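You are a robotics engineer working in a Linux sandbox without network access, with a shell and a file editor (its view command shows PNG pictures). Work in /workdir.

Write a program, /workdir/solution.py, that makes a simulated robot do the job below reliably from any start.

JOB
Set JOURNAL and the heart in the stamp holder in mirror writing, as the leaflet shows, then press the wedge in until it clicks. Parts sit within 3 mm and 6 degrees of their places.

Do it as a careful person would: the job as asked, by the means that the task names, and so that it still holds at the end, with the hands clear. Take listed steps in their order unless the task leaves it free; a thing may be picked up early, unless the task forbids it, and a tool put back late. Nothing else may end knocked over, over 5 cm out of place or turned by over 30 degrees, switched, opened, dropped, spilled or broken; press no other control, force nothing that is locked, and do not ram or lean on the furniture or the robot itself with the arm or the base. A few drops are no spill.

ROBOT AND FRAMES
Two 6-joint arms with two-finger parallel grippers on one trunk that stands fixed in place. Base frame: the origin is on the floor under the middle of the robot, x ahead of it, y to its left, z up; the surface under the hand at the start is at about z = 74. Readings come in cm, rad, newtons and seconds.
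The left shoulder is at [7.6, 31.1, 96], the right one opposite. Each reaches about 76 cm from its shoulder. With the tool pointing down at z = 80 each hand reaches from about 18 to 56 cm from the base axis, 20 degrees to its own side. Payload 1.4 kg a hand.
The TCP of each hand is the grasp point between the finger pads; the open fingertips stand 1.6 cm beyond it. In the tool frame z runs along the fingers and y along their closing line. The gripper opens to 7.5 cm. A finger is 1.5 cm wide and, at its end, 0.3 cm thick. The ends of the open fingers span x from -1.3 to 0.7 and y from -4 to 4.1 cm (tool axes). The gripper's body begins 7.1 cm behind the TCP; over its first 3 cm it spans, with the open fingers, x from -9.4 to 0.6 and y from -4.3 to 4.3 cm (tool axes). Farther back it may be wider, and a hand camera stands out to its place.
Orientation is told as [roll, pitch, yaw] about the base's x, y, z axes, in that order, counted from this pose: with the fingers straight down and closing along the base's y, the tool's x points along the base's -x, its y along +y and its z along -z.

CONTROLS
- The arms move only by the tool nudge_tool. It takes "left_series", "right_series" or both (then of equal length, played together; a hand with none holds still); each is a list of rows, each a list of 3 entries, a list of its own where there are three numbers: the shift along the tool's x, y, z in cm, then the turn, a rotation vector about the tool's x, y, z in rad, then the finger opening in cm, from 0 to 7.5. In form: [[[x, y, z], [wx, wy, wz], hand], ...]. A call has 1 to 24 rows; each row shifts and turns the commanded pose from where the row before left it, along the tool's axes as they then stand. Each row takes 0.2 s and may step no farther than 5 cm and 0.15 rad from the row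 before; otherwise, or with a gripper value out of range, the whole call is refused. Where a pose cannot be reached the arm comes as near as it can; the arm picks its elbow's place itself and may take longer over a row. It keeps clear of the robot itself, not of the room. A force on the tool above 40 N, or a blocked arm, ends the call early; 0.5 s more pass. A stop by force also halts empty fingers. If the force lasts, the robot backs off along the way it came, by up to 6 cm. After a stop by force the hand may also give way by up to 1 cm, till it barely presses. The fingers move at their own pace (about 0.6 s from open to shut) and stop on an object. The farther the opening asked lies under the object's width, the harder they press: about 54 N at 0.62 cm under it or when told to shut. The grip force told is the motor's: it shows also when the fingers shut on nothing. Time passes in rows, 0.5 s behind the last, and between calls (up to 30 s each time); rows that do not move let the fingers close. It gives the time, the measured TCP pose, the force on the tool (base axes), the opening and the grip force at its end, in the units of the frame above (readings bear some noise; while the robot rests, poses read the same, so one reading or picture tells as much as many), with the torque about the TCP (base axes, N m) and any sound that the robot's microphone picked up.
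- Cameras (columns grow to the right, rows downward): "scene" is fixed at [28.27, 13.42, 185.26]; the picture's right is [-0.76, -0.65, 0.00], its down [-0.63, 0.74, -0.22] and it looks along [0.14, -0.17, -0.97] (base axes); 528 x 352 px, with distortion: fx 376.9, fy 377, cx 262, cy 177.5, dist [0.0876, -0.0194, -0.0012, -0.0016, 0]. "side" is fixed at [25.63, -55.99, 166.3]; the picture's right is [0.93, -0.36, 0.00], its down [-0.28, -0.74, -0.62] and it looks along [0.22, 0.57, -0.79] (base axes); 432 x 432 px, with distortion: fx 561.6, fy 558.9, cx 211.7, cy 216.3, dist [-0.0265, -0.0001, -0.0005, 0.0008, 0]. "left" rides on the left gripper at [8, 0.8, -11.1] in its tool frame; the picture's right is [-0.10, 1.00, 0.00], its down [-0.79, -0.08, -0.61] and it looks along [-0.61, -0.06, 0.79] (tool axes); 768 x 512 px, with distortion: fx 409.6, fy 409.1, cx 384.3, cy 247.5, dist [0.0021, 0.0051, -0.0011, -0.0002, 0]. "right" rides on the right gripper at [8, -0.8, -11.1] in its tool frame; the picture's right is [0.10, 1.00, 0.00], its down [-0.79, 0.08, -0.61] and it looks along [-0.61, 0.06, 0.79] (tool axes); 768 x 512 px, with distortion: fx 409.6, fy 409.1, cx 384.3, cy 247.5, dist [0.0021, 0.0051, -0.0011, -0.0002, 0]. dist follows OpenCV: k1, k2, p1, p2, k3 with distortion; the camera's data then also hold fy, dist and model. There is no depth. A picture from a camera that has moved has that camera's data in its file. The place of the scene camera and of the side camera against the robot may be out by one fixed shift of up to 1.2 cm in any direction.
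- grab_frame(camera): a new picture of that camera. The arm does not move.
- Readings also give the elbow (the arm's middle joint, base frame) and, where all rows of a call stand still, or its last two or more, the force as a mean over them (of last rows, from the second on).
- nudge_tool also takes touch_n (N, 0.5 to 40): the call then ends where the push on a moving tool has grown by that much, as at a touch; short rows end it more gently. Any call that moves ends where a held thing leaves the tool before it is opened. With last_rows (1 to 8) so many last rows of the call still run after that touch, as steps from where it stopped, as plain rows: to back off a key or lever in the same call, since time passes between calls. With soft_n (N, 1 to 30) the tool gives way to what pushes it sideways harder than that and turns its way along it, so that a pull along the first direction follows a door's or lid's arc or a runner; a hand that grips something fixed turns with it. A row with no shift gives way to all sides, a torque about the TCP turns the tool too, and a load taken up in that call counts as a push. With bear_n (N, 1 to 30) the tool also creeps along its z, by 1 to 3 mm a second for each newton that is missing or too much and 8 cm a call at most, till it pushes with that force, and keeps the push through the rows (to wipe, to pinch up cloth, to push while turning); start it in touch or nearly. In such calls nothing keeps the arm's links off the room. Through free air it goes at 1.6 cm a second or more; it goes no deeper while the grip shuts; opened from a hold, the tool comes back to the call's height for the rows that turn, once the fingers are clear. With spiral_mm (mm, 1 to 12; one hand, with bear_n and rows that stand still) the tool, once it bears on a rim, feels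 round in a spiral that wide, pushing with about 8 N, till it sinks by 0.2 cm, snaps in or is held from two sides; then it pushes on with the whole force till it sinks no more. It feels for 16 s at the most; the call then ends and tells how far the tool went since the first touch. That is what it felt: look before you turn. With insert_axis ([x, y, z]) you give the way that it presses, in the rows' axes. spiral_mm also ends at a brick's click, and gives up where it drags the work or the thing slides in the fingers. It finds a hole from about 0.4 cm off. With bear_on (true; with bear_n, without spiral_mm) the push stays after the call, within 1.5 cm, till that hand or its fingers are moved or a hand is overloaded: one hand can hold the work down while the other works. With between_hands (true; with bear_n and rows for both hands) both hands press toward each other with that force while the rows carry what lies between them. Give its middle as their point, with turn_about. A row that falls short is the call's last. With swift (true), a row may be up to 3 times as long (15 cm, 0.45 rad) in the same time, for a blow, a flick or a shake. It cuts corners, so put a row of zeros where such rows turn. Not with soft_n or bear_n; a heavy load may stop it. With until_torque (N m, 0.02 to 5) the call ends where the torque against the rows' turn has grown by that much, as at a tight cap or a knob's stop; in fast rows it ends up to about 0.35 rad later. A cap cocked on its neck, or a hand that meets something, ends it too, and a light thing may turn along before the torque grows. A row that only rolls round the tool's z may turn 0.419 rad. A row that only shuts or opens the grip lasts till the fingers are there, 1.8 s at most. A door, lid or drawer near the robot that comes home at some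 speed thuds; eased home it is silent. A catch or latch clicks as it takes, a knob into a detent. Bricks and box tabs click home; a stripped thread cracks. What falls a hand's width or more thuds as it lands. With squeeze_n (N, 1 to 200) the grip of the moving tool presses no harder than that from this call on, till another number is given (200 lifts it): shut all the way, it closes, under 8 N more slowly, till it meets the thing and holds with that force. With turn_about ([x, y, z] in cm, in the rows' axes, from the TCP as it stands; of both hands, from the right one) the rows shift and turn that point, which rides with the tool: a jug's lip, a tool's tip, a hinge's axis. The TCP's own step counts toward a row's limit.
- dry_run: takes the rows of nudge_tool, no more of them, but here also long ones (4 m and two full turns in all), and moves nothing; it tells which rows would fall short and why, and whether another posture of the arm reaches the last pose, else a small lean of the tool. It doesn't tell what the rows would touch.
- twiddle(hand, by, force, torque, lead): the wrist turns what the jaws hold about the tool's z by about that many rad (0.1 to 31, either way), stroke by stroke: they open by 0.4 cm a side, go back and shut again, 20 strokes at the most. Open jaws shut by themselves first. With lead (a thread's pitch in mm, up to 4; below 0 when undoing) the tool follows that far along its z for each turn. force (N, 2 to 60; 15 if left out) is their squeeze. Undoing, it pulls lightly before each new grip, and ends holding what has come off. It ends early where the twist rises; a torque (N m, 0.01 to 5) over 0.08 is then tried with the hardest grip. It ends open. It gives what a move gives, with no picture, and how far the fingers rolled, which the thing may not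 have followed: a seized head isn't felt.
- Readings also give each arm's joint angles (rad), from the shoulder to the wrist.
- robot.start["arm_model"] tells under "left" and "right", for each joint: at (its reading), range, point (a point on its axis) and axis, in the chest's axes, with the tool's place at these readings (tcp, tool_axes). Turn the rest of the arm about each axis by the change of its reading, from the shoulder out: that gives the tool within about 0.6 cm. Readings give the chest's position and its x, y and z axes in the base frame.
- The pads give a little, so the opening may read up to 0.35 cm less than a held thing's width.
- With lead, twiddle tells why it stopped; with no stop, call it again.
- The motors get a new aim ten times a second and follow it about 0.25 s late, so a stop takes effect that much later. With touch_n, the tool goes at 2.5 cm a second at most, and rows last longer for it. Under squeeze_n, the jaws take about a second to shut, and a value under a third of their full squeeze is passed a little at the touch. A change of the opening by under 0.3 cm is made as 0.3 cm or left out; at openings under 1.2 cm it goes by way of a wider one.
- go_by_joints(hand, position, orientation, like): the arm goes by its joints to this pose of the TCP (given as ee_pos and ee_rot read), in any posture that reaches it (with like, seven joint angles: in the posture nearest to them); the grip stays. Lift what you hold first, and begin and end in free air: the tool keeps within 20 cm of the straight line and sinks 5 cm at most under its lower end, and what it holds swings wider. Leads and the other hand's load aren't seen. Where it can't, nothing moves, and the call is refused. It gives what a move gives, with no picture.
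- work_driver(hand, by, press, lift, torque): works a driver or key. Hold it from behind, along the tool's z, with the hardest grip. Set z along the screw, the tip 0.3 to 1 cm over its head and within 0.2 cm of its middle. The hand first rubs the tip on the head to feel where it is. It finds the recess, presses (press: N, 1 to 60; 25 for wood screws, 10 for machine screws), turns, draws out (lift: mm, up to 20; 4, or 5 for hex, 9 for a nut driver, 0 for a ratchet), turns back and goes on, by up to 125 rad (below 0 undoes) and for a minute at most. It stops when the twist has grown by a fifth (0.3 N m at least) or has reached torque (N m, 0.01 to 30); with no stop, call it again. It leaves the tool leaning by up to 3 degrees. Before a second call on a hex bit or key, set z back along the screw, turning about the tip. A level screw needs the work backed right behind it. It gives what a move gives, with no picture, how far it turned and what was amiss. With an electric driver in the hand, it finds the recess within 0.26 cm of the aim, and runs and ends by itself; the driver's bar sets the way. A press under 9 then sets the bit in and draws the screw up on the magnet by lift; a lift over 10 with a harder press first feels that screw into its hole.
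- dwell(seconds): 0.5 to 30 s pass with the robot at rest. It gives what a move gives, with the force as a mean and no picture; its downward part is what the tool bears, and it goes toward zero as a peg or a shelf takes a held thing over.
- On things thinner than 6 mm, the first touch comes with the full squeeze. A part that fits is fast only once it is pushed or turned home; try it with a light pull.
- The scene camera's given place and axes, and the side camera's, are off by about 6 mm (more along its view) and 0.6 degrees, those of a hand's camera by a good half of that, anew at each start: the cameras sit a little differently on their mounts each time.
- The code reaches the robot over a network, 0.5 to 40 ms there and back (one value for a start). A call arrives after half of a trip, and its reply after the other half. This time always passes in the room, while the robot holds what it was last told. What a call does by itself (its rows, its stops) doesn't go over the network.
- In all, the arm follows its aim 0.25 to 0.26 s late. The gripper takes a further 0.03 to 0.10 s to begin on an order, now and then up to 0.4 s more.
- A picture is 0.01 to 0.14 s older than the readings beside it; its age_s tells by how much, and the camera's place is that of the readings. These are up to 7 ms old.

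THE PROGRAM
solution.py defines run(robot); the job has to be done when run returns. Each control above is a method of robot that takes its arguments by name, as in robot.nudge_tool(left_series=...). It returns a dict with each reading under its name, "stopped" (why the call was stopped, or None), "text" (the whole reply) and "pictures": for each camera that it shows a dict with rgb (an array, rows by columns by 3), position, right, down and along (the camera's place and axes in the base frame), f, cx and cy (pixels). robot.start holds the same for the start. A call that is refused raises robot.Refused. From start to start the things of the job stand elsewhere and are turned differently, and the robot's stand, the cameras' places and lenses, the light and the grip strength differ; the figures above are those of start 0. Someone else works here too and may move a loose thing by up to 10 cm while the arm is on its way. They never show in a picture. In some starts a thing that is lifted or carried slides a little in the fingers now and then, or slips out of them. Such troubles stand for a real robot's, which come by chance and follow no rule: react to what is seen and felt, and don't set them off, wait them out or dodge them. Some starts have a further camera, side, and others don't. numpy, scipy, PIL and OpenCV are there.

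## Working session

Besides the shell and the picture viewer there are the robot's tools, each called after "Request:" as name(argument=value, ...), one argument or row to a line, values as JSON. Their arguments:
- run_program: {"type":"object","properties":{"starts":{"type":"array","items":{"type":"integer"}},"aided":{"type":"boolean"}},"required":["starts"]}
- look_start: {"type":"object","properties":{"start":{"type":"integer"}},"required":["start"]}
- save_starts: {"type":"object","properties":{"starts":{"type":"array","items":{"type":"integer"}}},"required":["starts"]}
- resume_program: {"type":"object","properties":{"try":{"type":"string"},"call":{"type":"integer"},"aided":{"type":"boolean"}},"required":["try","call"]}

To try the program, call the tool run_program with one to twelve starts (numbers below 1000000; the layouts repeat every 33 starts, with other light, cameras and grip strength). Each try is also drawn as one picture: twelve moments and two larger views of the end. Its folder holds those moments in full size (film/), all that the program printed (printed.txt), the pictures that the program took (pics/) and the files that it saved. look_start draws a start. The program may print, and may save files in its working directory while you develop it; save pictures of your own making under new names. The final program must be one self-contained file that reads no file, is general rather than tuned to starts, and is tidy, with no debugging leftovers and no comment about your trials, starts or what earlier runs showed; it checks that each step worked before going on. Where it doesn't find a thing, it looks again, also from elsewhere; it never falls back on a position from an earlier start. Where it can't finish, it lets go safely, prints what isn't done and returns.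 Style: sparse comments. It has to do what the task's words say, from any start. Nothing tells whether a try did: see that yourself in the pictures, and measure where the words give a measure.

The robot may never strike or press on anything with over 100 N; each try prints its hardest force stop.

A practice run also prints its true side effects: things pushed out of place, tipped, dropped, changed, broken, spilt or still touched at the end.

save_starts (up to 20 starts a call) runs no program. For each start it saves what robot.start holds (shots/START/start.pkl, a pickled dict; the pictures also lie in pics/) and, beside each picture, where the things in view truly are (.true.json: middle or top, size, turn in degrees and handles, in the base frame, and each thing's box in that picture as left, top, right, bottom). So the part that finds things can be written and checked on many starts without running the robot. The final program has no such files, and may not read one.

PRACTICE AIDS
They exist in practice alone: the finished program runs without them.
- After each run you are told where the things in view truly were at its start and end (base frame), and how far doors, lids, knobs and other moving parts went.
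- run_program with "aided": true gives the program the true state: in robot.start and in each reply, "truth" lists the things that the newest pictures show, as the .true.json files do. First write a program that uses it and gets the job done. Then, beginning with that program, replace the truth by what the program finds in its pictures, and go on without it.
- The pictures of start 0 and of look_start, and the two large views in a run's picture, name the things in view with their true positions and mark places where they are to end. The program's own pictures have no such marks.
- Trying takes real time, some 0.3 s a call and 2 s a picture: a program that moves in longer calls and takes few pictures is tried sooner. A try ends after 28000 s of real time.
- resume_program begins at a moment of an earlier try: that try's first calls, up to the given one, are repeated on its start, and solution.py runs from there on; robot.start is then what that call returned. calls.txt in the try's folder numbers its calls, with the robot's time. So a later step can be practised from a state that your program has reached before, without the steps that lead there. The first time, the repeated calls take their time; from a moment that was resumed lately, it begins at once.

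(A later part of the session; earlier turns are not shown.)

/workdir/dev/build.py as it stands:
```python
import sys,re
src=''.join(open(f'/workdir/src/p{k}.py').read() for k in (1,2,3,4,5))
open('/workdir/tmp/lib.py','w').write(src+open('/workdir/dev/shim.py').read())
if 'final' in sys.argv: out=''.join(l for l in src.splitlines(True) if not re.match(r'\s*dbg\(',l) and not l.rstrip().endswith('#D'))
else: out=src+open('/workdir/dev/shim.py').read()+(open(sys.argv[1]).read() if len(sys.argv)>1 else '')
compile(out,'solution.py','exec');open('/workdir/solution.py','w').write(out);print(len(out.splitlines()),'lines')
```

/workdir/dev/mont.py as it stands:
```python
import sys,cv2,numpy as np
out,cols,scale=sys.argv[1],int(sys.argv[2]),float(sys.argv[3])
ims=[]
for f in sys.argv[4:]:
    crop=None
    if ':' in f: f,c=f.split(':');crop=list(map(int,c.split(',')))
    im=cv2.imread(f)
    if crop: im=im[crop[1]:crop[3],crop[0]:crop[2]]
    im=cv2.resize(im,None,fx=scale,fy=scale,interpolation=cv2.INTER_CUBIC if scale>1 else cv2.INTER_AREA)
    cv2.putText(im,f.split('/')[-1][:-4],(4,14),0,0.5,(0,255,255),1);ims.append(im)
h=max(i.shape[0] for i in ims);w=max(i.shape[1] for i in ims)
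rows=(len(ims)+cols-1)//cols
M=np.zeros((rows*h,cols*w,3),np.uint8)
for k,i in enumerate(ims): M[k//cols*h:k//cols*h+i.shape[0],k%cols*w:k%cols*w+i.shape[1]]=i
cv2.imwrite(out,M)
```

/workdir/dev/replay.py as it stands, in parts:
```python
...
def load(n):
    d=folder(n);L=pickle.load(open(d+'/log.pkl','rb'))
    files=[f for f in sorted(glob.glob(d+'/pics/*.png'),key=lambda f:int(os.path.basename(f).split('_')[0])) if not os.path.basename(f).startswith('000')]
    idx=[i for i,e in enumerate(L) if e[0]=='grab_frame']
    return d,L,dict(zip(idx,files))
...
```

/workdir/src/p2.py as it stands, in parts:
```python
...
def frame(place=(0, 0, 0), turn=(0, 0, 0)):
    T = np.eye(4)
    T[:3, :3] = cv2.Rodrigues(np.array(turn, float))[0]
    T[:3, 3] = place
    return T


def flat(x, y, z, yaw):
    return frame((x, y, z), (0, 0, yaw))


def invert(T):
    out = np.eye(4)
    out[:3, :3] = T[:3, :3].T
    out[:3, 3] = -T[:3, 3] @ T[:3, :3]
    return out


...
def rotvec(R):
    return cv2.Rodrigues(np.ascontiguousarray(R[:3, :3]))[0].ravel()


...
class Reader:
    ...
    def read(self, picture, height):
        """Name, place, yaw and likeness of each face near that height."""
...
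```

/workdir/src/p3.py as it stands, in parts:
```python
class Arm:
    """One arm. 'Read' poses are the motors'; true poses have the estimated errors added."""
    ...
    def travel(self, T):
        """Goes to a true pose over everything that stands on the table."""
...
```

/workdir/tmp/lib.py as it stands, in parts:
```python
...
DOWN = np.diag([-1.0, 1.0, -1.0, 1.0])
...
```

```bash
cd /workdir && for k in 59 64; do echo == $k; grep -v -e like runs/023_start$k/dbg.txt | awk '/PICK wedge/{p=1} p' | cut -c1-170 | tail -48; done; grep -c SURPRISE runs/023*/dbg.txt; grep -h -B1 HEARD runs/023*/dbg.txt | grep press
```

```text
== 59
271  look left ho0.8 J@6.47,0.03 O@4.97,0.05 U@3.26,0.00 R@1.62,0.02 N@-0.02,0.05 A@-1.66,0.07 L@-3.16,0.02 wedge@-6.18,0.00 w [-0.01 -0.03 -0.01]
275   press 12 [-6.65 -0.15  3.26] [0.1, -2.3, 11.6] False
276   press 16 [-6.67 -0.2   3.18] [-0.6, 1.4, 15.4] False
277   press 20 [-6.73 -0.24  3.11] [-1.4, 0.4, 18.8] False
278 STOP None time_s: 422.5
left_ee_pos: [26.04, 3.0, 79.08]
left_ee_rot: [-0.049, -0.019, 0.065]
left_wrist_force: [1.8, -1.1, 20.2]
left_moment: [0.08, 0.03, -0.02]
left_opening: 0.0
left_grasp_force: 44.1
left_joint angles: [0.822, 0.525, 0.0, 1.955, 0.609, 1.553, 0.887]
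left_elbow: [16.41, 18.79, 118.78]
left
281    holder 0.75 207 ends 20 22 True 59.41 68.73
281  look left ho0.8 J@6.42,0.05 O@4.92,-0.02 U@3.28,0.04 R@1.65,0.04 N@0.01,0.03 A@-1.63,0.03 L@-3.13,0.02 w [-0.   -0.03 -0.01]
287   press 12 [-6.73 -0.19  3.23] [-0.2, -0.1, 13.5] False
288   press 16 [-6.76 -0.21  3.14] [1.2, -0.2, 18.3] False
289   press 20 [-6.82 -0.23  3.1 ] [-0.1, 0.1, 20.6] False
290 STOP None time_s: 435.6
left_ee_pos: [25.7, 4.94, 78.97]
left_ee_rot: [-0.052, -0.019, 0.094]
left_wrist_force: [0.2, -0.2, 21.9]
left_moment: [0.09, -0.01, 0.02]
left_opening: 0.0
left_grasp_force: 44.4
left_joint angles: [0.787, 0.473, 0.0, 2.046, 0.569, 1.552, 0.881]
left_elbow: [15.91, 20.0, 119.48]
left 
293    holder 0.74 219 ends 20 22 True 67.19 68.07
293    wedge top 1.00
293  look left ho0.7 J@6.46,-0.00 O@4.96,0.00 U@3.32,0.02 R@1.68,0.03 N@-0.02,0.05 A@-1.66,0.06 L@-3.17,0.00 heart@-4.67,0.01 wedge@-6.18,0.00 w [-0.   -0.02 -0.01]
297   press 12 [-6.75 -0.27  3.24] [-0.1, -0.3, 14.5] False
298   press 16 [-6.79 -0.31  3.16] [1.1, -0.9, 18.5] False
299   press 20 [-6.82 -0.31  3.09] [0.3, -0.8, 20.8] False
300 STOP None time_s: 447.2
left_ee_pos: [25.37, 6.18, 78.92]
left_ee_rot: [-0.051, -0.017, 0.107]
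left_wrist_force: [-0.2, 0.6, 22.2]
left_moment: [0.09, -0.04, 0.04]
left_opening: 0.0
left_grasp_force: 44.5
left_joint angles: [0.768, 0.443, 0.0, 2.1, 0.55, 1.552, 0.873]
left_elbow: [15.61, 20.8, 119.91]
left ha
304    holder 0.87 222 ends 22 22 True 75.55 72.26
304    wedge top 1.00
304  look left ho0.9 J@6.35,0.07 O@4.83,0.01 U@3.18,0.03 R@1.52,0.05 N@-0.13,0.07 A@-1.71,0.08 L@-3.23,0.02 heart@-4.74,0.10 wedge@-6.18,0.00 w [-0. -0.  0.]
== 64
314   press 24 [-6.66 -0.11  3.1 ] [-0.1, -2.7, 21.8] False
315   press 28 [-6.76 -0.26  2.97] [0.1, -1.8, 26.4] False
316   press 32 [-6.81 -0.27  2.92] [1.5, -1.9, 28.9] False
317   press 36 [-6.95 -0.44  2.56] [1.5, -2.5, 31.5] False
318 STOP None time_s: 449.0
left_ee_pos: [28.27, 3.71, 78.35]
left_ee_rot: [-0.031, -0.016, -0.075]
left_wrist_force: [1.1, -1.0, 34.3]
left_moment: [-0.03, 0.08, 0.0]
left_opening: 0.0
left_grasp_force: 38.7
left_joint angles: [0.778, 0.599, 0.0, 1.866, 0.644, 1.557, 0.703]
left_elbow: [17.99, 18.13, 117.79]
lef
322    holder 0.73 205 ends 21 22 True 66.48 67.43
322    wedge top 0.57
322  look left ho0.7 J@6.42,0.05 O@4.92,0.00 U@3.28,0.02 R@1.64,0.04 N@-0.00,-0.01 A@-1.65,0.01 L@-3.15,-0.04 heart@-4.66,-0.01 wedge@-6.18,0.00 w [ 0. -0. -0.]
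328   press 12 [-6.46 -0.03  3.3 ] [2.9, -3.2, 12.0] False
329   press 16 [-6.49 -0.07  3.24] [1.8, -2.6, 14.8] False
330   press 20 [-6.68 -0.12  3.16] [-1.2, 0.1, 18.1] False
331   press 24 [-6.66 -0.21  3.09] [1.0, -1.1, 23.4] False
332   press 28 [-6.69 -0.18  3.04] [-1.4, 0.4, 25.5] False
333   press 32 [-6.82 -0.4   2.91] [2.7, -2.3, 29.7] False
334   press 36 [-6.96 -0.56  2.57] [-0.3, -0.4, 30.0] False
335   press 40 [-6.98 -0.58  2.53] [0.9, -1.8, 35.4] False
338    holder 0.68 226 ends 16 26 True 69.33 66.85
338    wedge top 0.67
338  look left ho0.7 J@6.44,0.07 O@4.94,0.03 U@3.29,0.04 R@1.65,-0.01 N@0.01,0.01 A@-1.63,0.03 L@-3.14,-0.02 heart@-4.58,0.01 wedge@-6.18,0.00 w [-0.   -0.   -0.01]
342   press 12 [-6.52 -0.06  3.28] [-0.3, -0.3, 11.5] False
343   press 16 [-6.54 -0.06  3.22] [0.3, -0.2, 16.2] False
344   press 20 [-6.55 -0.06  3.18] [0.4, -1.5, 20.3] False
345   press 24 [-6.62 -0.14  3.09] [1.0, -1.0, 23.9] False
346   press 28 [-6.73 -0.32  2.98] [1.3, -1.9, 27.1] False
347   press 32 [-6.77 -0.36  2.89] [0.4, -1.4, 30.2] False
348   press 36 [-6.91 -0.51  2.59] [1.8, -1.8, 32.4] False
349 STOP None time_s: 482.8
left_ee_pos: [28.19, 3.84, 78.42]
left_ee_rot: [-0.033, -0.014, -0.073]
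left_wrist_force: [1.1, -1.7, 33.3]
left_moment: [0.0, 0.06, 0.01]
left_opening: 0.0
left_grasp_force: 38.0
left_joint angles: [0.777, 0.595, 0.0, 1.873, 0.642, 1.553, 0.703]
left_elbow: [18.01, 18.21, 117.9]
left 
354    holder 0.87 225 ends 22 22 True 69.93 69.33
354    wedge top 1.00
354  look right ho0.9 J@6.38,0.03 O@4.87,-0.01 U@3.21,0.02 R@1.63,0.05 N@-0.02,0.00 A@-1.68,0.03 L@-3.19,-0.01 heart@-4.64,0.02 wedge@-6.18,0.00 w [-0.01 -0.02 -0.01]
runs/023_start39/dbg.txt:0
runs/023_start5/dbg.txt:0
runs/023_start54/dbg.txt:0
runs/023_start55/dbg.txt:0
runs/023_start59/dbg.txt:0
runs/023_start60/dbg.txt:0
runs/023_start61/dbg.txt:0
runs/023_start63/dbg.txt:0
runs/023_start64/dbg.txt:1
runs/023_start65/dbg.txt:2
279   press 16 [-6.53 -0.05  3.25] [-0.2, 0.9, 15.7] False
323   press 16 [-6.48 -0.01  3.2 ] [0.5, 0.3, 14.3] False
316   press 24 [-6.61  0.01  3.14] [-0.3, 0.7, 23.4] False
265   press 12 [-6.57 -0.02  3.22] [0.3, -1.0, 11.6] False
265   press 16 [-6.52  0.02  3.18] [0.1, 0.6, 15.6] False
353   press 20 [-6.59 -0.04  3.19] [0.2, -0.5, 17.9] False
```

```bash
cd /workdir && python - <<'E'
import pickle,numpy as np
L=pickle.load(open('runs/023_start59/log.pkl','rb')); print(L[278][2]['text'][-420:]); print(L[278][1])
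L=pickle.load(open('runs/023_start64/log.pkl','rb')); print(L[318][2]['text'][-420:])
for i in range(308,323):
    n,k,x=L[i]
    if n=='nudge_tool': print(i,x['left_ee_pos'],x['left_ee_rot'],x['left_wrist_force'],x['left_moment'],x['left_opening'],[(t['centre'],t['yaw'],t['tilt']) for t in x['truth'] if 'wedge' in t['name'] or 'holder' in t['name']])
E
python dev/replay.py 023_start64 2 1.2 307:200,60,570,400 322:200,60,570,400 338:200,60,570,400 354:200,60,570,400
```

```text
_ee_rot: [0.004, 0.033, 0.023]
right_wrist_force: [-0.5, -0.5, -1.2]
right_moment: [-0.03, -0.05, 0.01]
right_opening: 5.46
right_grasp_force: 0.0
right_joint angles: [-0.679, 0.098, 0.0, 1.965, 1.107, 1.59, -0.7]
right_elbow: [9.6, -32.9, 122.29]
left joints allow a turn about the tool's z of: [2.269, -1.047]
chest position: [-0.03, -0.01, 95.99]
chest axes: [[1.0, 0.0, 0.0002], [0.0, 1.0, 0.0], [-0.0002, 0.0, 1.0]]
{'left_series': [[[0.10633063139833965, 0.3121591963977828, 0.33705003581629], [-0.013320669175729933, 0.0008463925742675805, 0.0012346635710680067], 0.0], [[0.10855718537750647, 0.31081260679027345, 0.3359606582482826], [-0.01331633298885821, 0.0008519221906029715, 0.001319211195538665], 0.0]]}
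 [-0.044, -0.075, -0.035]
right_wrist_force: [0.5, -1.2, -0.5]
right_moment: [-0.01, 0.0, -0.01]
right_opening: 5.46
right_grasp_force: 0.0
right_joint angles: [-0.688, 0.066, 0.0, 1.995, 0.995, 1.56, -0.651]
right_elbow: [8.89, -32.4, 122.29]
left joints allow a turn about the tool's z of: [2.967, 0.0]
chest position: [-0.02, -0.03, 96.01]
chest axes: [[1.0, 0.0, 0.0003], [0.0, 1.0, 0.0001], [-0.0003, -0.0001, 1.0]]
309 [28.63, 3.22, 79.96] [-0.054, -0.032, -0.07] [-1.0, 1.8, 2.2] [0.06, 0.07, -0.01] 0.0 [([29.2, -2.1, 75.0], -91.0, 0), ([29.2, 4.1, 76.2], -91.0, 24)]
310 [28.76, 3.29, 79.34] [-0.054, -0.031, -0.068] [0.2, -0.1, 0.9] [-0.01, 0.03, 0.02] 0.0 [([29.2, -2.1, 75.0], -91.0, 0), ([29.2, 4.1, 76.2], -91.0, 24)]
311 [28.77, 3.39, 79.13] [-0.051, -0.031, -0.072] [-0.4, -0.5, 12.3] [0.06, 0.0, 0.02] 0.0 [([29.2, -2.1, 75.0], -91.0, 0), ([29.2, 4.1, 76.2], -91.0, 24)]
312 [28.71, 3.38, 79.07] [-0.049, -0.031, -0.072] [0.0, 0.5, 16.0] [0.04, 0.02, -0.02] 0.0 [([29.2, -2.1, 75.0], -91.0, 0), ([29.2, 4.1, 76.2], -91.0, 24)]
313 [28.68, 3.39, 79.02] [-0.045, -0.028, -0.075] [-1.4, 1.3, 20.2] [0.05, 0.0, 0.03] 0.0 [([29.2, -2.1, 75.0], -91.0, 0), ([29.2, 4.2, 76.2], -91.0, 24)]
314 [28.67, 3.46, 78.95] [-0.044, -0.026, -0.073] [-0.1, -2.7, 21.8] [0.06, 0.06, 0.0] 0.0 [([29.2, -2.1, 75.0], -91.0, 0), ([29.2, 4.2, 76.2], -91.0, 24)]
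315 [28.53, 3.58, 78.82] [-0.04, -0.023, -0.075] [0.1, -1.8, 26.4] [0.06, 0.04, -0.01] 0.0 [([29.2, -2.1, 75.0], -91.0, 0), ([29.2, 4.2, 76.2], -91.0, 24)]
316 [28.48, 3.59, 78.77] [-0.04, -0.023, -0.075] [1.5, -1.9, 28.9] [0.04, 0.14, 0.04] 0.0 [([29.2, -2.1, 75.0], -91.0, 0), ([29.2, 4.2, 76.2], -91.0, 24)]
317 [28.29, 3.7, 78.4] [-0.035, -0.018, -0.077] [1.5, -2.5, 31.5] [0.05, 0.14, -0.03] 0.0 [([29.2, -2.1, 75.0], -91.0, 0), ([29.2, 4.2, 76.2], -91.0, 25)]
318 [28.27, 3.71, 78.35] [-0.031, -0.016, -0.075] [1.1, -1.0, 34.3] [-0.03, 0.08, 0.0] 0.0 [([29.2, -2.1, 75.0], -91.0, 0), ([29.2, 4.2, 76.2], -91.0, 25)]
319 [27.12, 6.84, 76.7] [0.102, 0.002, -0.079] [-2.3, 1.2, 1.9] [-0.02, 0.05, 0.0] 0.0 [([29.1, -2.0, 75.0], -91.0, 0), ([29.2, 4.2, 76.2], -91.0, 24)]
320 [28.37, 4.01, 80.31] [-0.007, -0.026, -0.079] [-0.8, 1.0, -0.1] [0.04, 0.0, 0.0] 0.0 [([29.1, -2.0, 75.0], -91.0, 0), ([29.2, 4.2, 76.2], -91.0, 24)]
321 [28.46, 3.34, 81.53] [-0.045, -0.028, -0.077] [0.2, -0.3, -0.6] [-0.02, -0.03, -0.02] 0.0 [([29.1, -2.0, 75.0], -91.0, 0), ([29.2, 4.2, 76.2], -91.0, 24)]Traceback (most recent call last):
  File "/workdir/dev/replay.py", line 36, in <module>
    i,_,c=a.partition(':');out.append(F[int(i)]+(':'+c if c else ''))
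                                      ~^^^^^^^^
KeyError: 307
```

```bash
cd /workdir && python - <<'E'
import pickle,numpy as np,glob,re,collections
L=pickle.load(open('runs/023_start59/log.pkl','rb')); print([l for l in L[278][2]['text'].split('\n') if 'reach' in l])
C=collections.Counter()
for f in glob.glob('runs/0*/log.pkl'):
    for n,k,x in pickle.load(open(f,'rb')):
        for l in x.get('text','').split('\n'):
            if n=='nudge_tool' and not re.match(r'(left|right)_|time_s|chest|.*joints allow',l): C[re.sub(r'[-\d.]+','#',l)]+=1
for l,c in C.most_common(): print(c,l[:400])
E
grep -v -e like runs/023_start64/dbg.txt | awk '/PICK wedge/{p=1} p' | cut -c1-170 | head -30
python - <<'E'
import pickle
L=pickle.load(open('/workdir/runs/023_start64/log.pkl','rb'))
for i in range(290,308):
    n,k,x=L[i]
    if n=='nudge_tool': print(i,x['right_ee_pos'],x['right_opening'],[(t['centre'],t['tilt']) for t in x['truth'] if any(w in t['name'] for w in ('wedge','holder','heart'))])
E
```

```text
["left hand out of reach, approached as far as the arm can: row 1 (row 1: the arm would meet the robot's body; short by 0.3 cm and 0.017 rad)"]
270 PICK wedge right [ 43.4  -27.53  74.41] 0.92 tilt 0.00 span 1.80 at [ 0.1  -0.    2.99]
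272    holder 0.80 65 ends 4 4 True 32.99 34.66
272    wedge 2.65 [ 43.46 -27.74  74.47]
272  look right ho0.8 T0.8 we0.9  w [-0.02  0.    0.01]
275  at grip [-0.08 -0.05 -0.03]
276  shut 1.65 [-0.07 -0.06 -0.03]
277   hand wedge 0.50 48 [-0.   -0.01  0.06 -0.   -0.03  0.  ]
277  look right T0.9 S0.8  w [-0.02 -0.   -0.03]
279   hand wedge 0.48 48 [ 0.04 -0.02 -0.01  0.    0.02  0.  ]
279    holder 0.94 111 ends 28 28 True 66.65 62.73
279  look right ho0.9 J@6.39,0.01 O@4.95,0.03 w [0.   0.   0.01]
279 INSERT wedge [ 3.9  -0.36  4.46] 0.06
281   lower 2.85 [-0.05  0.08  0.09] [-0.6, -1.8, 0.0]
282   hand wedge 0.50 48 [ 0.03  0.01 -0.01  0.    0.02  0.  ]
282    holder 0.64 91 ends 2 2 True 56.23 57.09
282  look right ho0.6 A@-1.70,0.01 L@-3.19,-0.04 heart@-4.97,-0.02 w [ 0.   -0.06  0.02]
282   hover [-0.08  0.31  2.92]
285   ready [-0.04 -0.03  2.61]
286   lower 1.60 [ 0.05 -0.1  -0.06] [-1.6, -0.2, 0.3]
286   slid [ 0.4  -0.1   1.54] [-1.6, -0.2, 0.3]
287   lower 1.00 [ 0.02 -0.07  0.38] [-0.9, -0.5, 2.8]
291    holder 0.63 100 ends 11 11 True 59.30 61.61
291    wedge top 1.00
291  look right ho0.6 wedge@-6.18,0.00 w [-0.   -0.    0.01]
294    holder 0.80 184 ends 21 22 True 69.41 67.72
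294    wedge top 0.67
294  look left ho0.8 J@6.37,0.05 O@4.93,0.01 U@3.22,0.03 R@1.65,-0.01 N@0.00,0.01 A@-1.64,0.04 L@-3.15,-0.00 heart@-4.59,0.02 wedge@-6.18,0.00 w [ 0.    0.   -0.01]
298   press 12 [-6.5   0.01  3.18] [-0.1, -0.2, 12.4] False
299   press 16 [-6.52 -0.01  3.14] [0.1, -0.1, 14.7] False
300   press 20 [-6.53 -0.02  3.1 ] [0.6, -1.4, 18.7] False
290 [28.09, 6.37, 85.27] 5.46 [([29.2, -2.2, 75.0], 0), ([29.3, 2.5, 76.2], 0), ([29.3, 4.1, 76.2], 24)]
292 [25.15, -48.91, 91.85] 5.46 [([29.2, -2.2, 75.0], 0), ([29.3, 2.5, 76.2], 0), ([29.3, 4.1, 76.2], 24)]
293 [25.15, -48.89, 91.85] 5.46 [([29.2, -2.2, 75.0], 0), ([29.3, 2.5, 76.2], 0), ([29.3, 4.1, 76.2], 24)]
295 [25.14, -48.89, 91.85] 5.46 [([29.2, -2.2, 75.0], 0), ([29.3, 2.5, 76.2], 0), ([29.3, 4.1, 76.2], 24)]
296 [25.14, -48.89, 91.85] 5.46 [([29.2, -2.2, 75.0], 0), ([29.3, 2.5, 76.2], 0), ([29.3, 4.1, 76.2], 24)]
297 [25.14, -48.89, 91.85] 5.46 [([29.2, -2.2, 75.0], 0), ([29.3, 2.5, 76.2], 0), ([29.3, 4.1, 76.2], 24)]
298 [25.13, -48.89, 91.84] 5.46 [([29.2, -2.1, 75.0], 0), ([29.3, 2.5, 76.2], 0), ([29.3, 4.1, 76.2], 24)]
299 [25.13, -48.89, 91.84] 5.46 [([29.2, -2.1, 75.0], 0), ([29.3, 2.5, 76.2], 0), ([29.3, 4.1, 76.2], 24)]
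300 [25.13, -48.89, 91.84] 5.46 [([29.2, -2.1, 75.0], 0), ([29.3, 2.5, 76.2], 0), ([29.3, 4.1, 76.2], 24)]
301 [25.13, -48.88, 91.84] 5.46 [([29.2, -2.1, 75.0], 0), ([29.3, 2.5, 76.2], 0), ([29.3, 4.1, 76.2], 24)]
302 [25.13, -48.89, 91.84] 5.46 [([29.2, -2.1, 75.0], 0), ([29.3, 2.5, 76.2], 0), ([29.3, 4.1, 76.2], 24)]
303 [25.13, -48.89, 91.84] 5.46 [([29.2, -2.1, 75.0], 0), ([29.3, 2.5, 76.2], 0), ([29.3, 4.1, 76.2], 24)]
304 [25.12, -48.89, 91.84] 5.46 [([29.2, -2.1, 75.0], 0), ([29.3, 2.5, 76.2], 0), ([29.3, 4.1, 76.2], 24)]
305 [25.12, -48.88, 91.84] 5.46 [([29.2, -2.1, 75.0], 0), ([29.3, 2.5, 76.2], 0), ([29.3, 4.1, 76.2], 24)]
306 [25.12, -48.88, 91.84] 5.46 [([29.2, -2.1, 75.0], 0), ([29.3, 2.5, 76.2], 0), ([29.2, 4.1, 76.2], 24)]
307 [25.12, -48.88, 91.84] 5.46 [([29.2, -2.1, 75.0], 0), ([29.3, 2.5, 76.2], 0), ([29.2, 4.1, 76.2], 24)]Traceback (most recent call last):
  File "<stdin>", line 5, in <module>
ValueError: not enough values to unpack (expected 3, got 2)
```

```bash
cd /workdir && python - <<'E'
import pickle,numpy as np,glob,re,collections
C=collections.Counter()
for f in glob.glob('runs/0[12]*/log.pkl'):
    for e in pickle.load(open(f,'rb')):
        if len(e)==3 and e[0]=='nudge_tool':
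          for l in e[2].get('text','').split('\n'):
            if not re.match(r'(left|right)_|time_s|chest|.*joints allow',l): C[re.sub(r'[-\d.]+','#',l).replace('right','left')[:170]]+=1
for l,c in C.most_common(14): print(c,l)
for run,r in (('023_start64',range(280,291)),):
  L=pickle.load(open(f'/workdir/runs/{run}/log.pkl','rb'))
  for i in r:
    n,k,x=L[i]
    if n=='nudge_tool': print(i,x['right_ee_pos'],x['right_opening'],[(t['centre'],t['tilt']) for t in x['truth'] if any(w in t['name'] for w in ('wedge','holder','heart'))])
for f in sorted(glob.glob('runs/02[23]*/log.pkl')):
    L=pickle.load(open(f,'rb')); D=open(f[:-7]+'dbg.txt').read().split('\n')
    p=[l for l in D if ' press ' in l]
    if not p: continue
    i=int(p[0].split()[0]); w=lambda i:[(t['centre'][2],t['tilt']) for t in L[i][2]['truth'] if 'wedge' in t['name']]
    lo=[l for l in D if ' lower ' in l and int(l.split()[0])<i][-1]; j=int(lo.split()[0])
    print(f[5:-8],lo[:45],[w(k) for k in (j-1,j,j+1,j+2,j+3,i-1)],len(p))
E
python dev/replay.py 023_start64 2 2 291:250,60,520,300 294:250,60,520,300 322:250,60,520,300 354:230,0,500,240
```

```text
127 stops so far: #, the hardest at # N
69 left hand out of reach, approached as far as the arm can: row # (row #: the arm would meet the robot's body; short by # cm and # rad)
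30 heard: snap
12 left hand out of reach, approached as far as the arm can: row # (row #: the arm would meet the other arm; short by # cm and # rad)
3 stopped in row # (left hand): the force on the tool passed its limit at # N (the readings are from after the stop); the commanded pose is now the measured one
1 stopped in row # (left hand): the held thing left the tool; the commanded pose is now the measured one
1 left hand out of reach, approached as far as the arm can: row # (row #: joint # at its end (# is at the shoulder); short by # cm and # rad)
280 [28.22, 7.17, 81.13] 1.65 [([29.2, -1.9, 75.0], 0), ([29.3, 3.0, 76.2], 0), ([29.6, 5.2, 78.7], 1)]
281 [28.3, 7.27, 80.12] 1.65 [([29.2, -1.9, 75.0], 0), ([29.3, 3.0, 76.2], 0), ([29.7, 5.3, 77.7], 1)]
283 [28.03, 7.37, 80.14] 1.65 [([29.2, -1.9, 75.0], 0), ([29.3, 3.0, 76.2], 0), ([29.5, 5.3, 77.7], 1)]
284 [28.07, 5.95, 79.65] 1.65 [([29.2, -2.0, 75.0], 0), ([29.3, 2.6, 76.3], 0), ([29.3, 4.1, 77.2], 1)]
285 [28.1, 5.93, 79.78] 1.65 [([29.2, -2.0, 75.0], 0), ([29.3, 2.6, 76.3], 0), ([29.4, 4.1, 77.3], 1)]
286 [28.01, 5.87, 78.73] 1.65 [([29.2, -2.1, 75.0], 0), ([29.3, 2.5, 76.2], 0), ([29.3, 3.9, 76.4], 1)]
287 [28.08, 5.86, 78.57] 1.65 [([29.2, -2.1, 75.0], 0), ([29.3, 2.5, 76.2], 0), ([29.3, 3.9, 76.2], 1)]
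288 [28.23, 5.78, 78.22] 3.34 [([29.2, -2.2, 75.0], 0), ([29.3, 2.5, 76.2], 0), ([29.3, 4.1, 76.2], 24)]
289 [28.22, 5.8, 79.86] 3.34 [([29.2, -2.2, 75.0], 0), ([29.3, 2.5, 76.2], 0), ([29.3, 4.1, 76.2], 24)]
290 [28.09, 6.37, 85.27] 5.46 [([29.2, -2.2, 75.0], 0), ([29.3, 2.5, 76.2], 0), ([29.3, 4.1, 76.2], 24)]
022_start10 261   lower 1.00 [-0.02 -0.05  0.16] [1.3, 1. [[(76.7, 1)], [(76.2, 1)], [(76.2, 0)], [(76.2, 0)], [(76.2, 0)], [(76.2, 0)]] 2
022_start13 298   lower 1.00 [-0.06  0.11  0.48] [-0.4, - [[(76.4, 1)], [(76.2, 0)], [(76.2, 0)], [(76.2, 0)], [(76.2, 0)], [(76.2, 0)]] 2
022_start16 250   lower 1.00 [-0.06  0.01  0.46] [-1.4, - [[(76.4, 1)], [(76.2, 1)], [(76.2, 0)], [(76.2, 0)], [(76.2, 0)], [(76.2, 0)]] 4
022_start17 264   lower 1.00 [0.01 0.1  0.2 ] [-1.0, -2.8 [[(76.7, 5)], [(76.3, 5)], [(76.2, 0)], [(76.2, 0)], [(76.2, 0)], [(76.2, 1)]] 4
022_start18 316   lower 1.00 [ 0.1 -0.1  0.3] [-0.7, -0.5 [[(76.7, 6)], [(76.3, 6)], [(76.2, 0)], [(76.2, 0)], [(76.2, 0)], [(76.2, 0)]] 2
022_start20 310   lower 1.00 [-0.07 -0.02  0.34] [-0.9, - [[(76.5, 1)], [(76.2, 1)], [(76.2, 0)], [(76.2, 0)], [(76.2, 0)], [(76.2, 1)]] 4
022_start24 333   lower 1.05 [-0.07  0.    0.39] [0.8, 2. [[(76.5, 1)], [(76.2, 0)], [(76.2, 0)], [(76.2, 0)], [(76.2, 0)], [(76.2, 0)]] 3
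023_start39 268   lower 1.08 [-0.03 -0.01  0.19] [-0.5, - [[(76.8, 1)], [(76.4, 1)], [(76.2, 0)], [(76.2, 0)], [(76.2, 0)], [(76.2, 0)]] 3
023_start5 312   lower 1.03 [ 0.02 -0.03  0.19] [-1.8, 0 [[(76.8, 3)], [(76.2, 3)], [(76.2, 0)], [(76.2, 0)], [(76.2, 0)], [(76.2, 0)]] 3
023_start54 302   lower 1.00 [-0.03 -0.05  0.25] [-1.3, - [[(76.5, 1)], [(76.2, 1)], [(76.2, 0)], [(76.2, 0)], [(76.2, 0)], [(76.2, 1)]] 5
023_start55 289   lower 1.00 [0.05 0.01 0.14] [0.2, 1.1,  [[(76.7, 2)], [(76.2, 2)], [(76.2, 0)], [(76.2, 0)], [(76.2, 0)], [(76.2, 0)]] 1
023_start59 254   lower 1.00 [-0.02  0.06  0.34] [1.2, 1. [[(76.6, 5)], [(76.3, 5)], [(76.2, 0)], [(76.2, 0)], [(76.2, 0)], [(76.2, 0)]] 12
023_start60 255   lower 1.00 [-0.12  0.01  0.23] [-0.7, - [[(76.6, 1)], [(76.2, 0)], [(76.2, 0)], [(76.2, 0)], [(76.2, 0)], [(76.2, 1)]] 2
023_start61 245   lower 1.00 [-0.09  0.02  0.21] [-0.6, - [[(76.7, 0)], [(76.2, 0)], [(76.2, 0)], [(76.2, 0)], [(76.2, 0)], [(76.2, 0)]] 1
023_start63 254   lower 1.01 [-0.06 -0.03  0.27] [0.3, 1. [[(76.7, 3)], [(76.2, 3)], [(76.2, 0)], [(76.2, 0)], [(76.2, 0)], [(76.2, 1)]] 3
023_start64 287   lower 1.00 [ 0.02 -0.07  0.38] [-0.9, - [[(76.4, 1)], [(76.2, 1)], [(76.2, 24)], [(76.2, 24)], [(76.2, 24)], [(76.2, 24)]] 30
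023_start65 341   lower 1.00 [0.   0.02 0.25] [0.0, -0.5, [[(76.7, 6)], [(76.3, 6)], [(76.2, 0)], [(76.2, 0)], [(76.2, 0)], [(76.2, 0)]] 4
```

View /workdir/tmp/a.png

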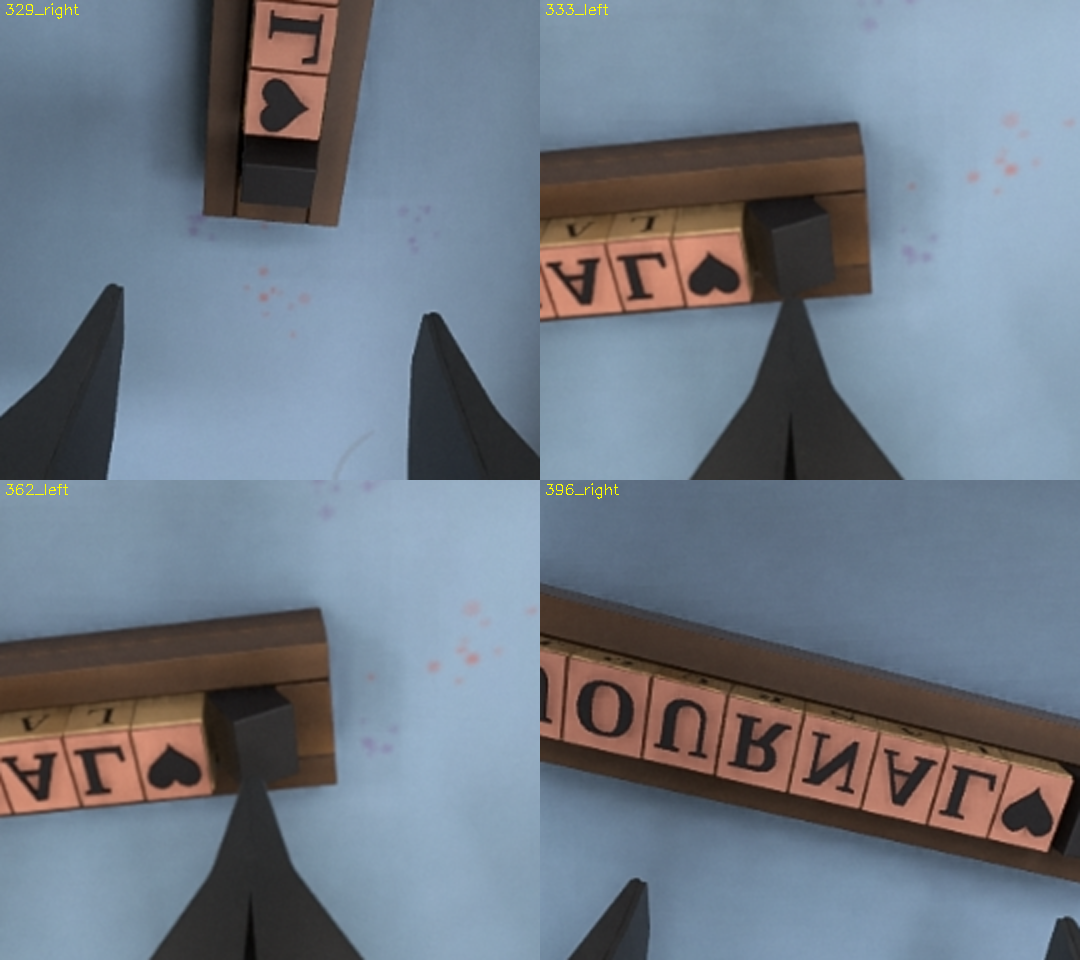

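```bash
cd /workdir && cat > tmp/x4.py <<'E'

def _run(robot):
    arm = Arm(robot, 'left'); other = Arm(robot, 'right')
    arm.travel(frame((34, 4, 80)) @ DOWN)
    def ok(T):
        row = invert(arm.command) @ T
        t = robot.dry_run(left_series=[[row[:3, 3].tolist(), rotvec(row).tolist(), 7.5]])['text']
        return t
    print(ok(frame((20, 4, 79)) @ DOWN)[:400])
    for z in (77, 90):
      for y in (-7, 2, 10, 18, 28):
        out = []
        for yaw in (0.6, 0, -0.6, -1.57, -2.3):
            lo, hi = 10, 36
            for _ in range(5):
                m = (lo + hi) / 2
                if 'body' in ok(flat(m, y, z, yaw) @ DOWN): lo = m
                else: hi = m
            out.append(round(hi, 1))
        print('z', z, 'y', y, out)
    def go(dx, n):
        r = robot.nudge_tool(left_series=[[[dx, 0, 0], [0, 0, 0], 7.5]] * n); r2 = robot.dwell(seconds=0.5)
        print(dx, n, r2['left_ee_pos'], r['stopped'], [l[:300] for l in r['text'].split('\n') if 'reach' in l])
    go(0, 1); go(3, 6); go(-3, 6); go(-3, 2)
E
python dev/build.py tmp/x4.py
```

```text
1691 lines
```

Request:
run_program(
  starts=[0],
  aided=true,
)

```text
start 0: the program ran to its end; ended at 22 s after 260 calls; force stops 0; side effects: none; picture: runs/024_start0/film.png
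truly, at the start (base frame, cm): stamp holder middle [67.7, 3.2, 75.0], turned -88.0 degrees; letter j block middle [57.5, 17.7, 75.6], turned -53.0 degrees; letter o block middle [52.7, 14.1, 75.6], turned -53.0 degrees; letter u block middle [45.1, -17.8, 75.6], turned -56.0 degrees; letter r block middle [50.1, -14.4, 75.6], turned -56.0 degrees; letter n block middle [49.4, 18.5, 75.6], turned -53.0 degrees; letter a block middle [50.8, 26.5, 75.6], turned -53.0 degrees; letter l block middle [46.1, 22.9, 75.6], turned -53.0 degrees; heart block middle [48.2, -22.3, 75.6], turned -56.0 degrees; locking wedge middle [51.2, -26.9, 75.5], turned -56.0 degrees; white type tray middle [50.6, -20.7, 74.4], turned -56.0 degrees; letter t block middle [56.2, -23.5, 75.6], turned -56.0 degrees; letter s block middle [53.1, -19.0, 75.6], turned -56.0 degrees; letter e block middle [54.2, 22.1, 75.6], turned -53.0 degrees; grey type tray middle [51.8, 20.3, 74.4], turned -53.0 degrees
truly, at the end (base frame, cm): stamp holder middle [67.7, 3.2, 75.0], turned -88.0 degrees; letter j block middle [57.5, 17.7, 75.6], turned -53.0 degrees; letter o block middle [52.7, 14.1, 75.6], turned -53.0 degrees; letter u block middle [45.1, -17.8, 75.6], turned -56.0 degrees; letter r block middle [50.1, -14.4, 75.6], turned -56.0 degrees; letter n block middle [49.4, 18.5, 75.6], turned -53.0 degrees; letter a block middle [50.8, 26.5, 75.6], turned -53.0 degrees; letter l block middle [46.1, 22.9, 75.6], turned -53.0 degrees; heart block middle [48.2, -22.3, 75.6], turned -56.0 degrees; locking wedge middle [51.2, -26.9, 75.5], turned -56.0 degrees; grey type tray middle [51.8, 20.3, 74.4], turned -53.0 degrees; letter e block middle [54.2, 22.1, 75.6], turned -53.0 degrees; letter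 s block middle [53.1, -19.0, 75.6], turned -56.0 degrees; white type tray middle [50.6, -20.7, 74.4], turned -56.0 degrees; letter t block middle [56.2, -23.5, 75.6], turned -56.0 degrees
every row is in reach
z 77 y -7 [20.6, 17.3, 20.6, 23.0, 27.1]
z 77 y 2 [20.6, 17.3, 20.6, 23.0, 27.1]
z 77 y 10 [20.6, 17.3, 20.6, 23.0, 27.1]
z 77 y 18 [20.6, 17.3, 20.6, 23.0, 27.1]
z 77 y 28 [20.6, 20.6, 20.6, 23.0, 27.1]
z 90 y -7 [14.1, 12.4, 14.1, 16.5, 16.5]
z 90 y 2 [14.1, 11.6, 14.1, 16.5, 16.5]
z 90 y 10 [14.1, 11.6, 14.1, 16.5, 16.5]
z 90 y 18 [14.1, 11.6, 14.1, 16.5, 16.5]
z 90 y 28 [16.5, 21.4, 18.9, 18.9, 22.2]
0 1 [33.87, 3.63, 79.85] None []
3 6 [17.01, 3.69, 79.79] None ["left hand out of reach, approached as far as the arm can: row 6 (row 6: the arm would meet the robot's body; short by 1.3 cm and 0.0 rad)"]
-3 6 [34.96, 3.55, 79.83] None []
-3 2 [41.06, 3.51, 79.99] None []
calls 261 real 22
```

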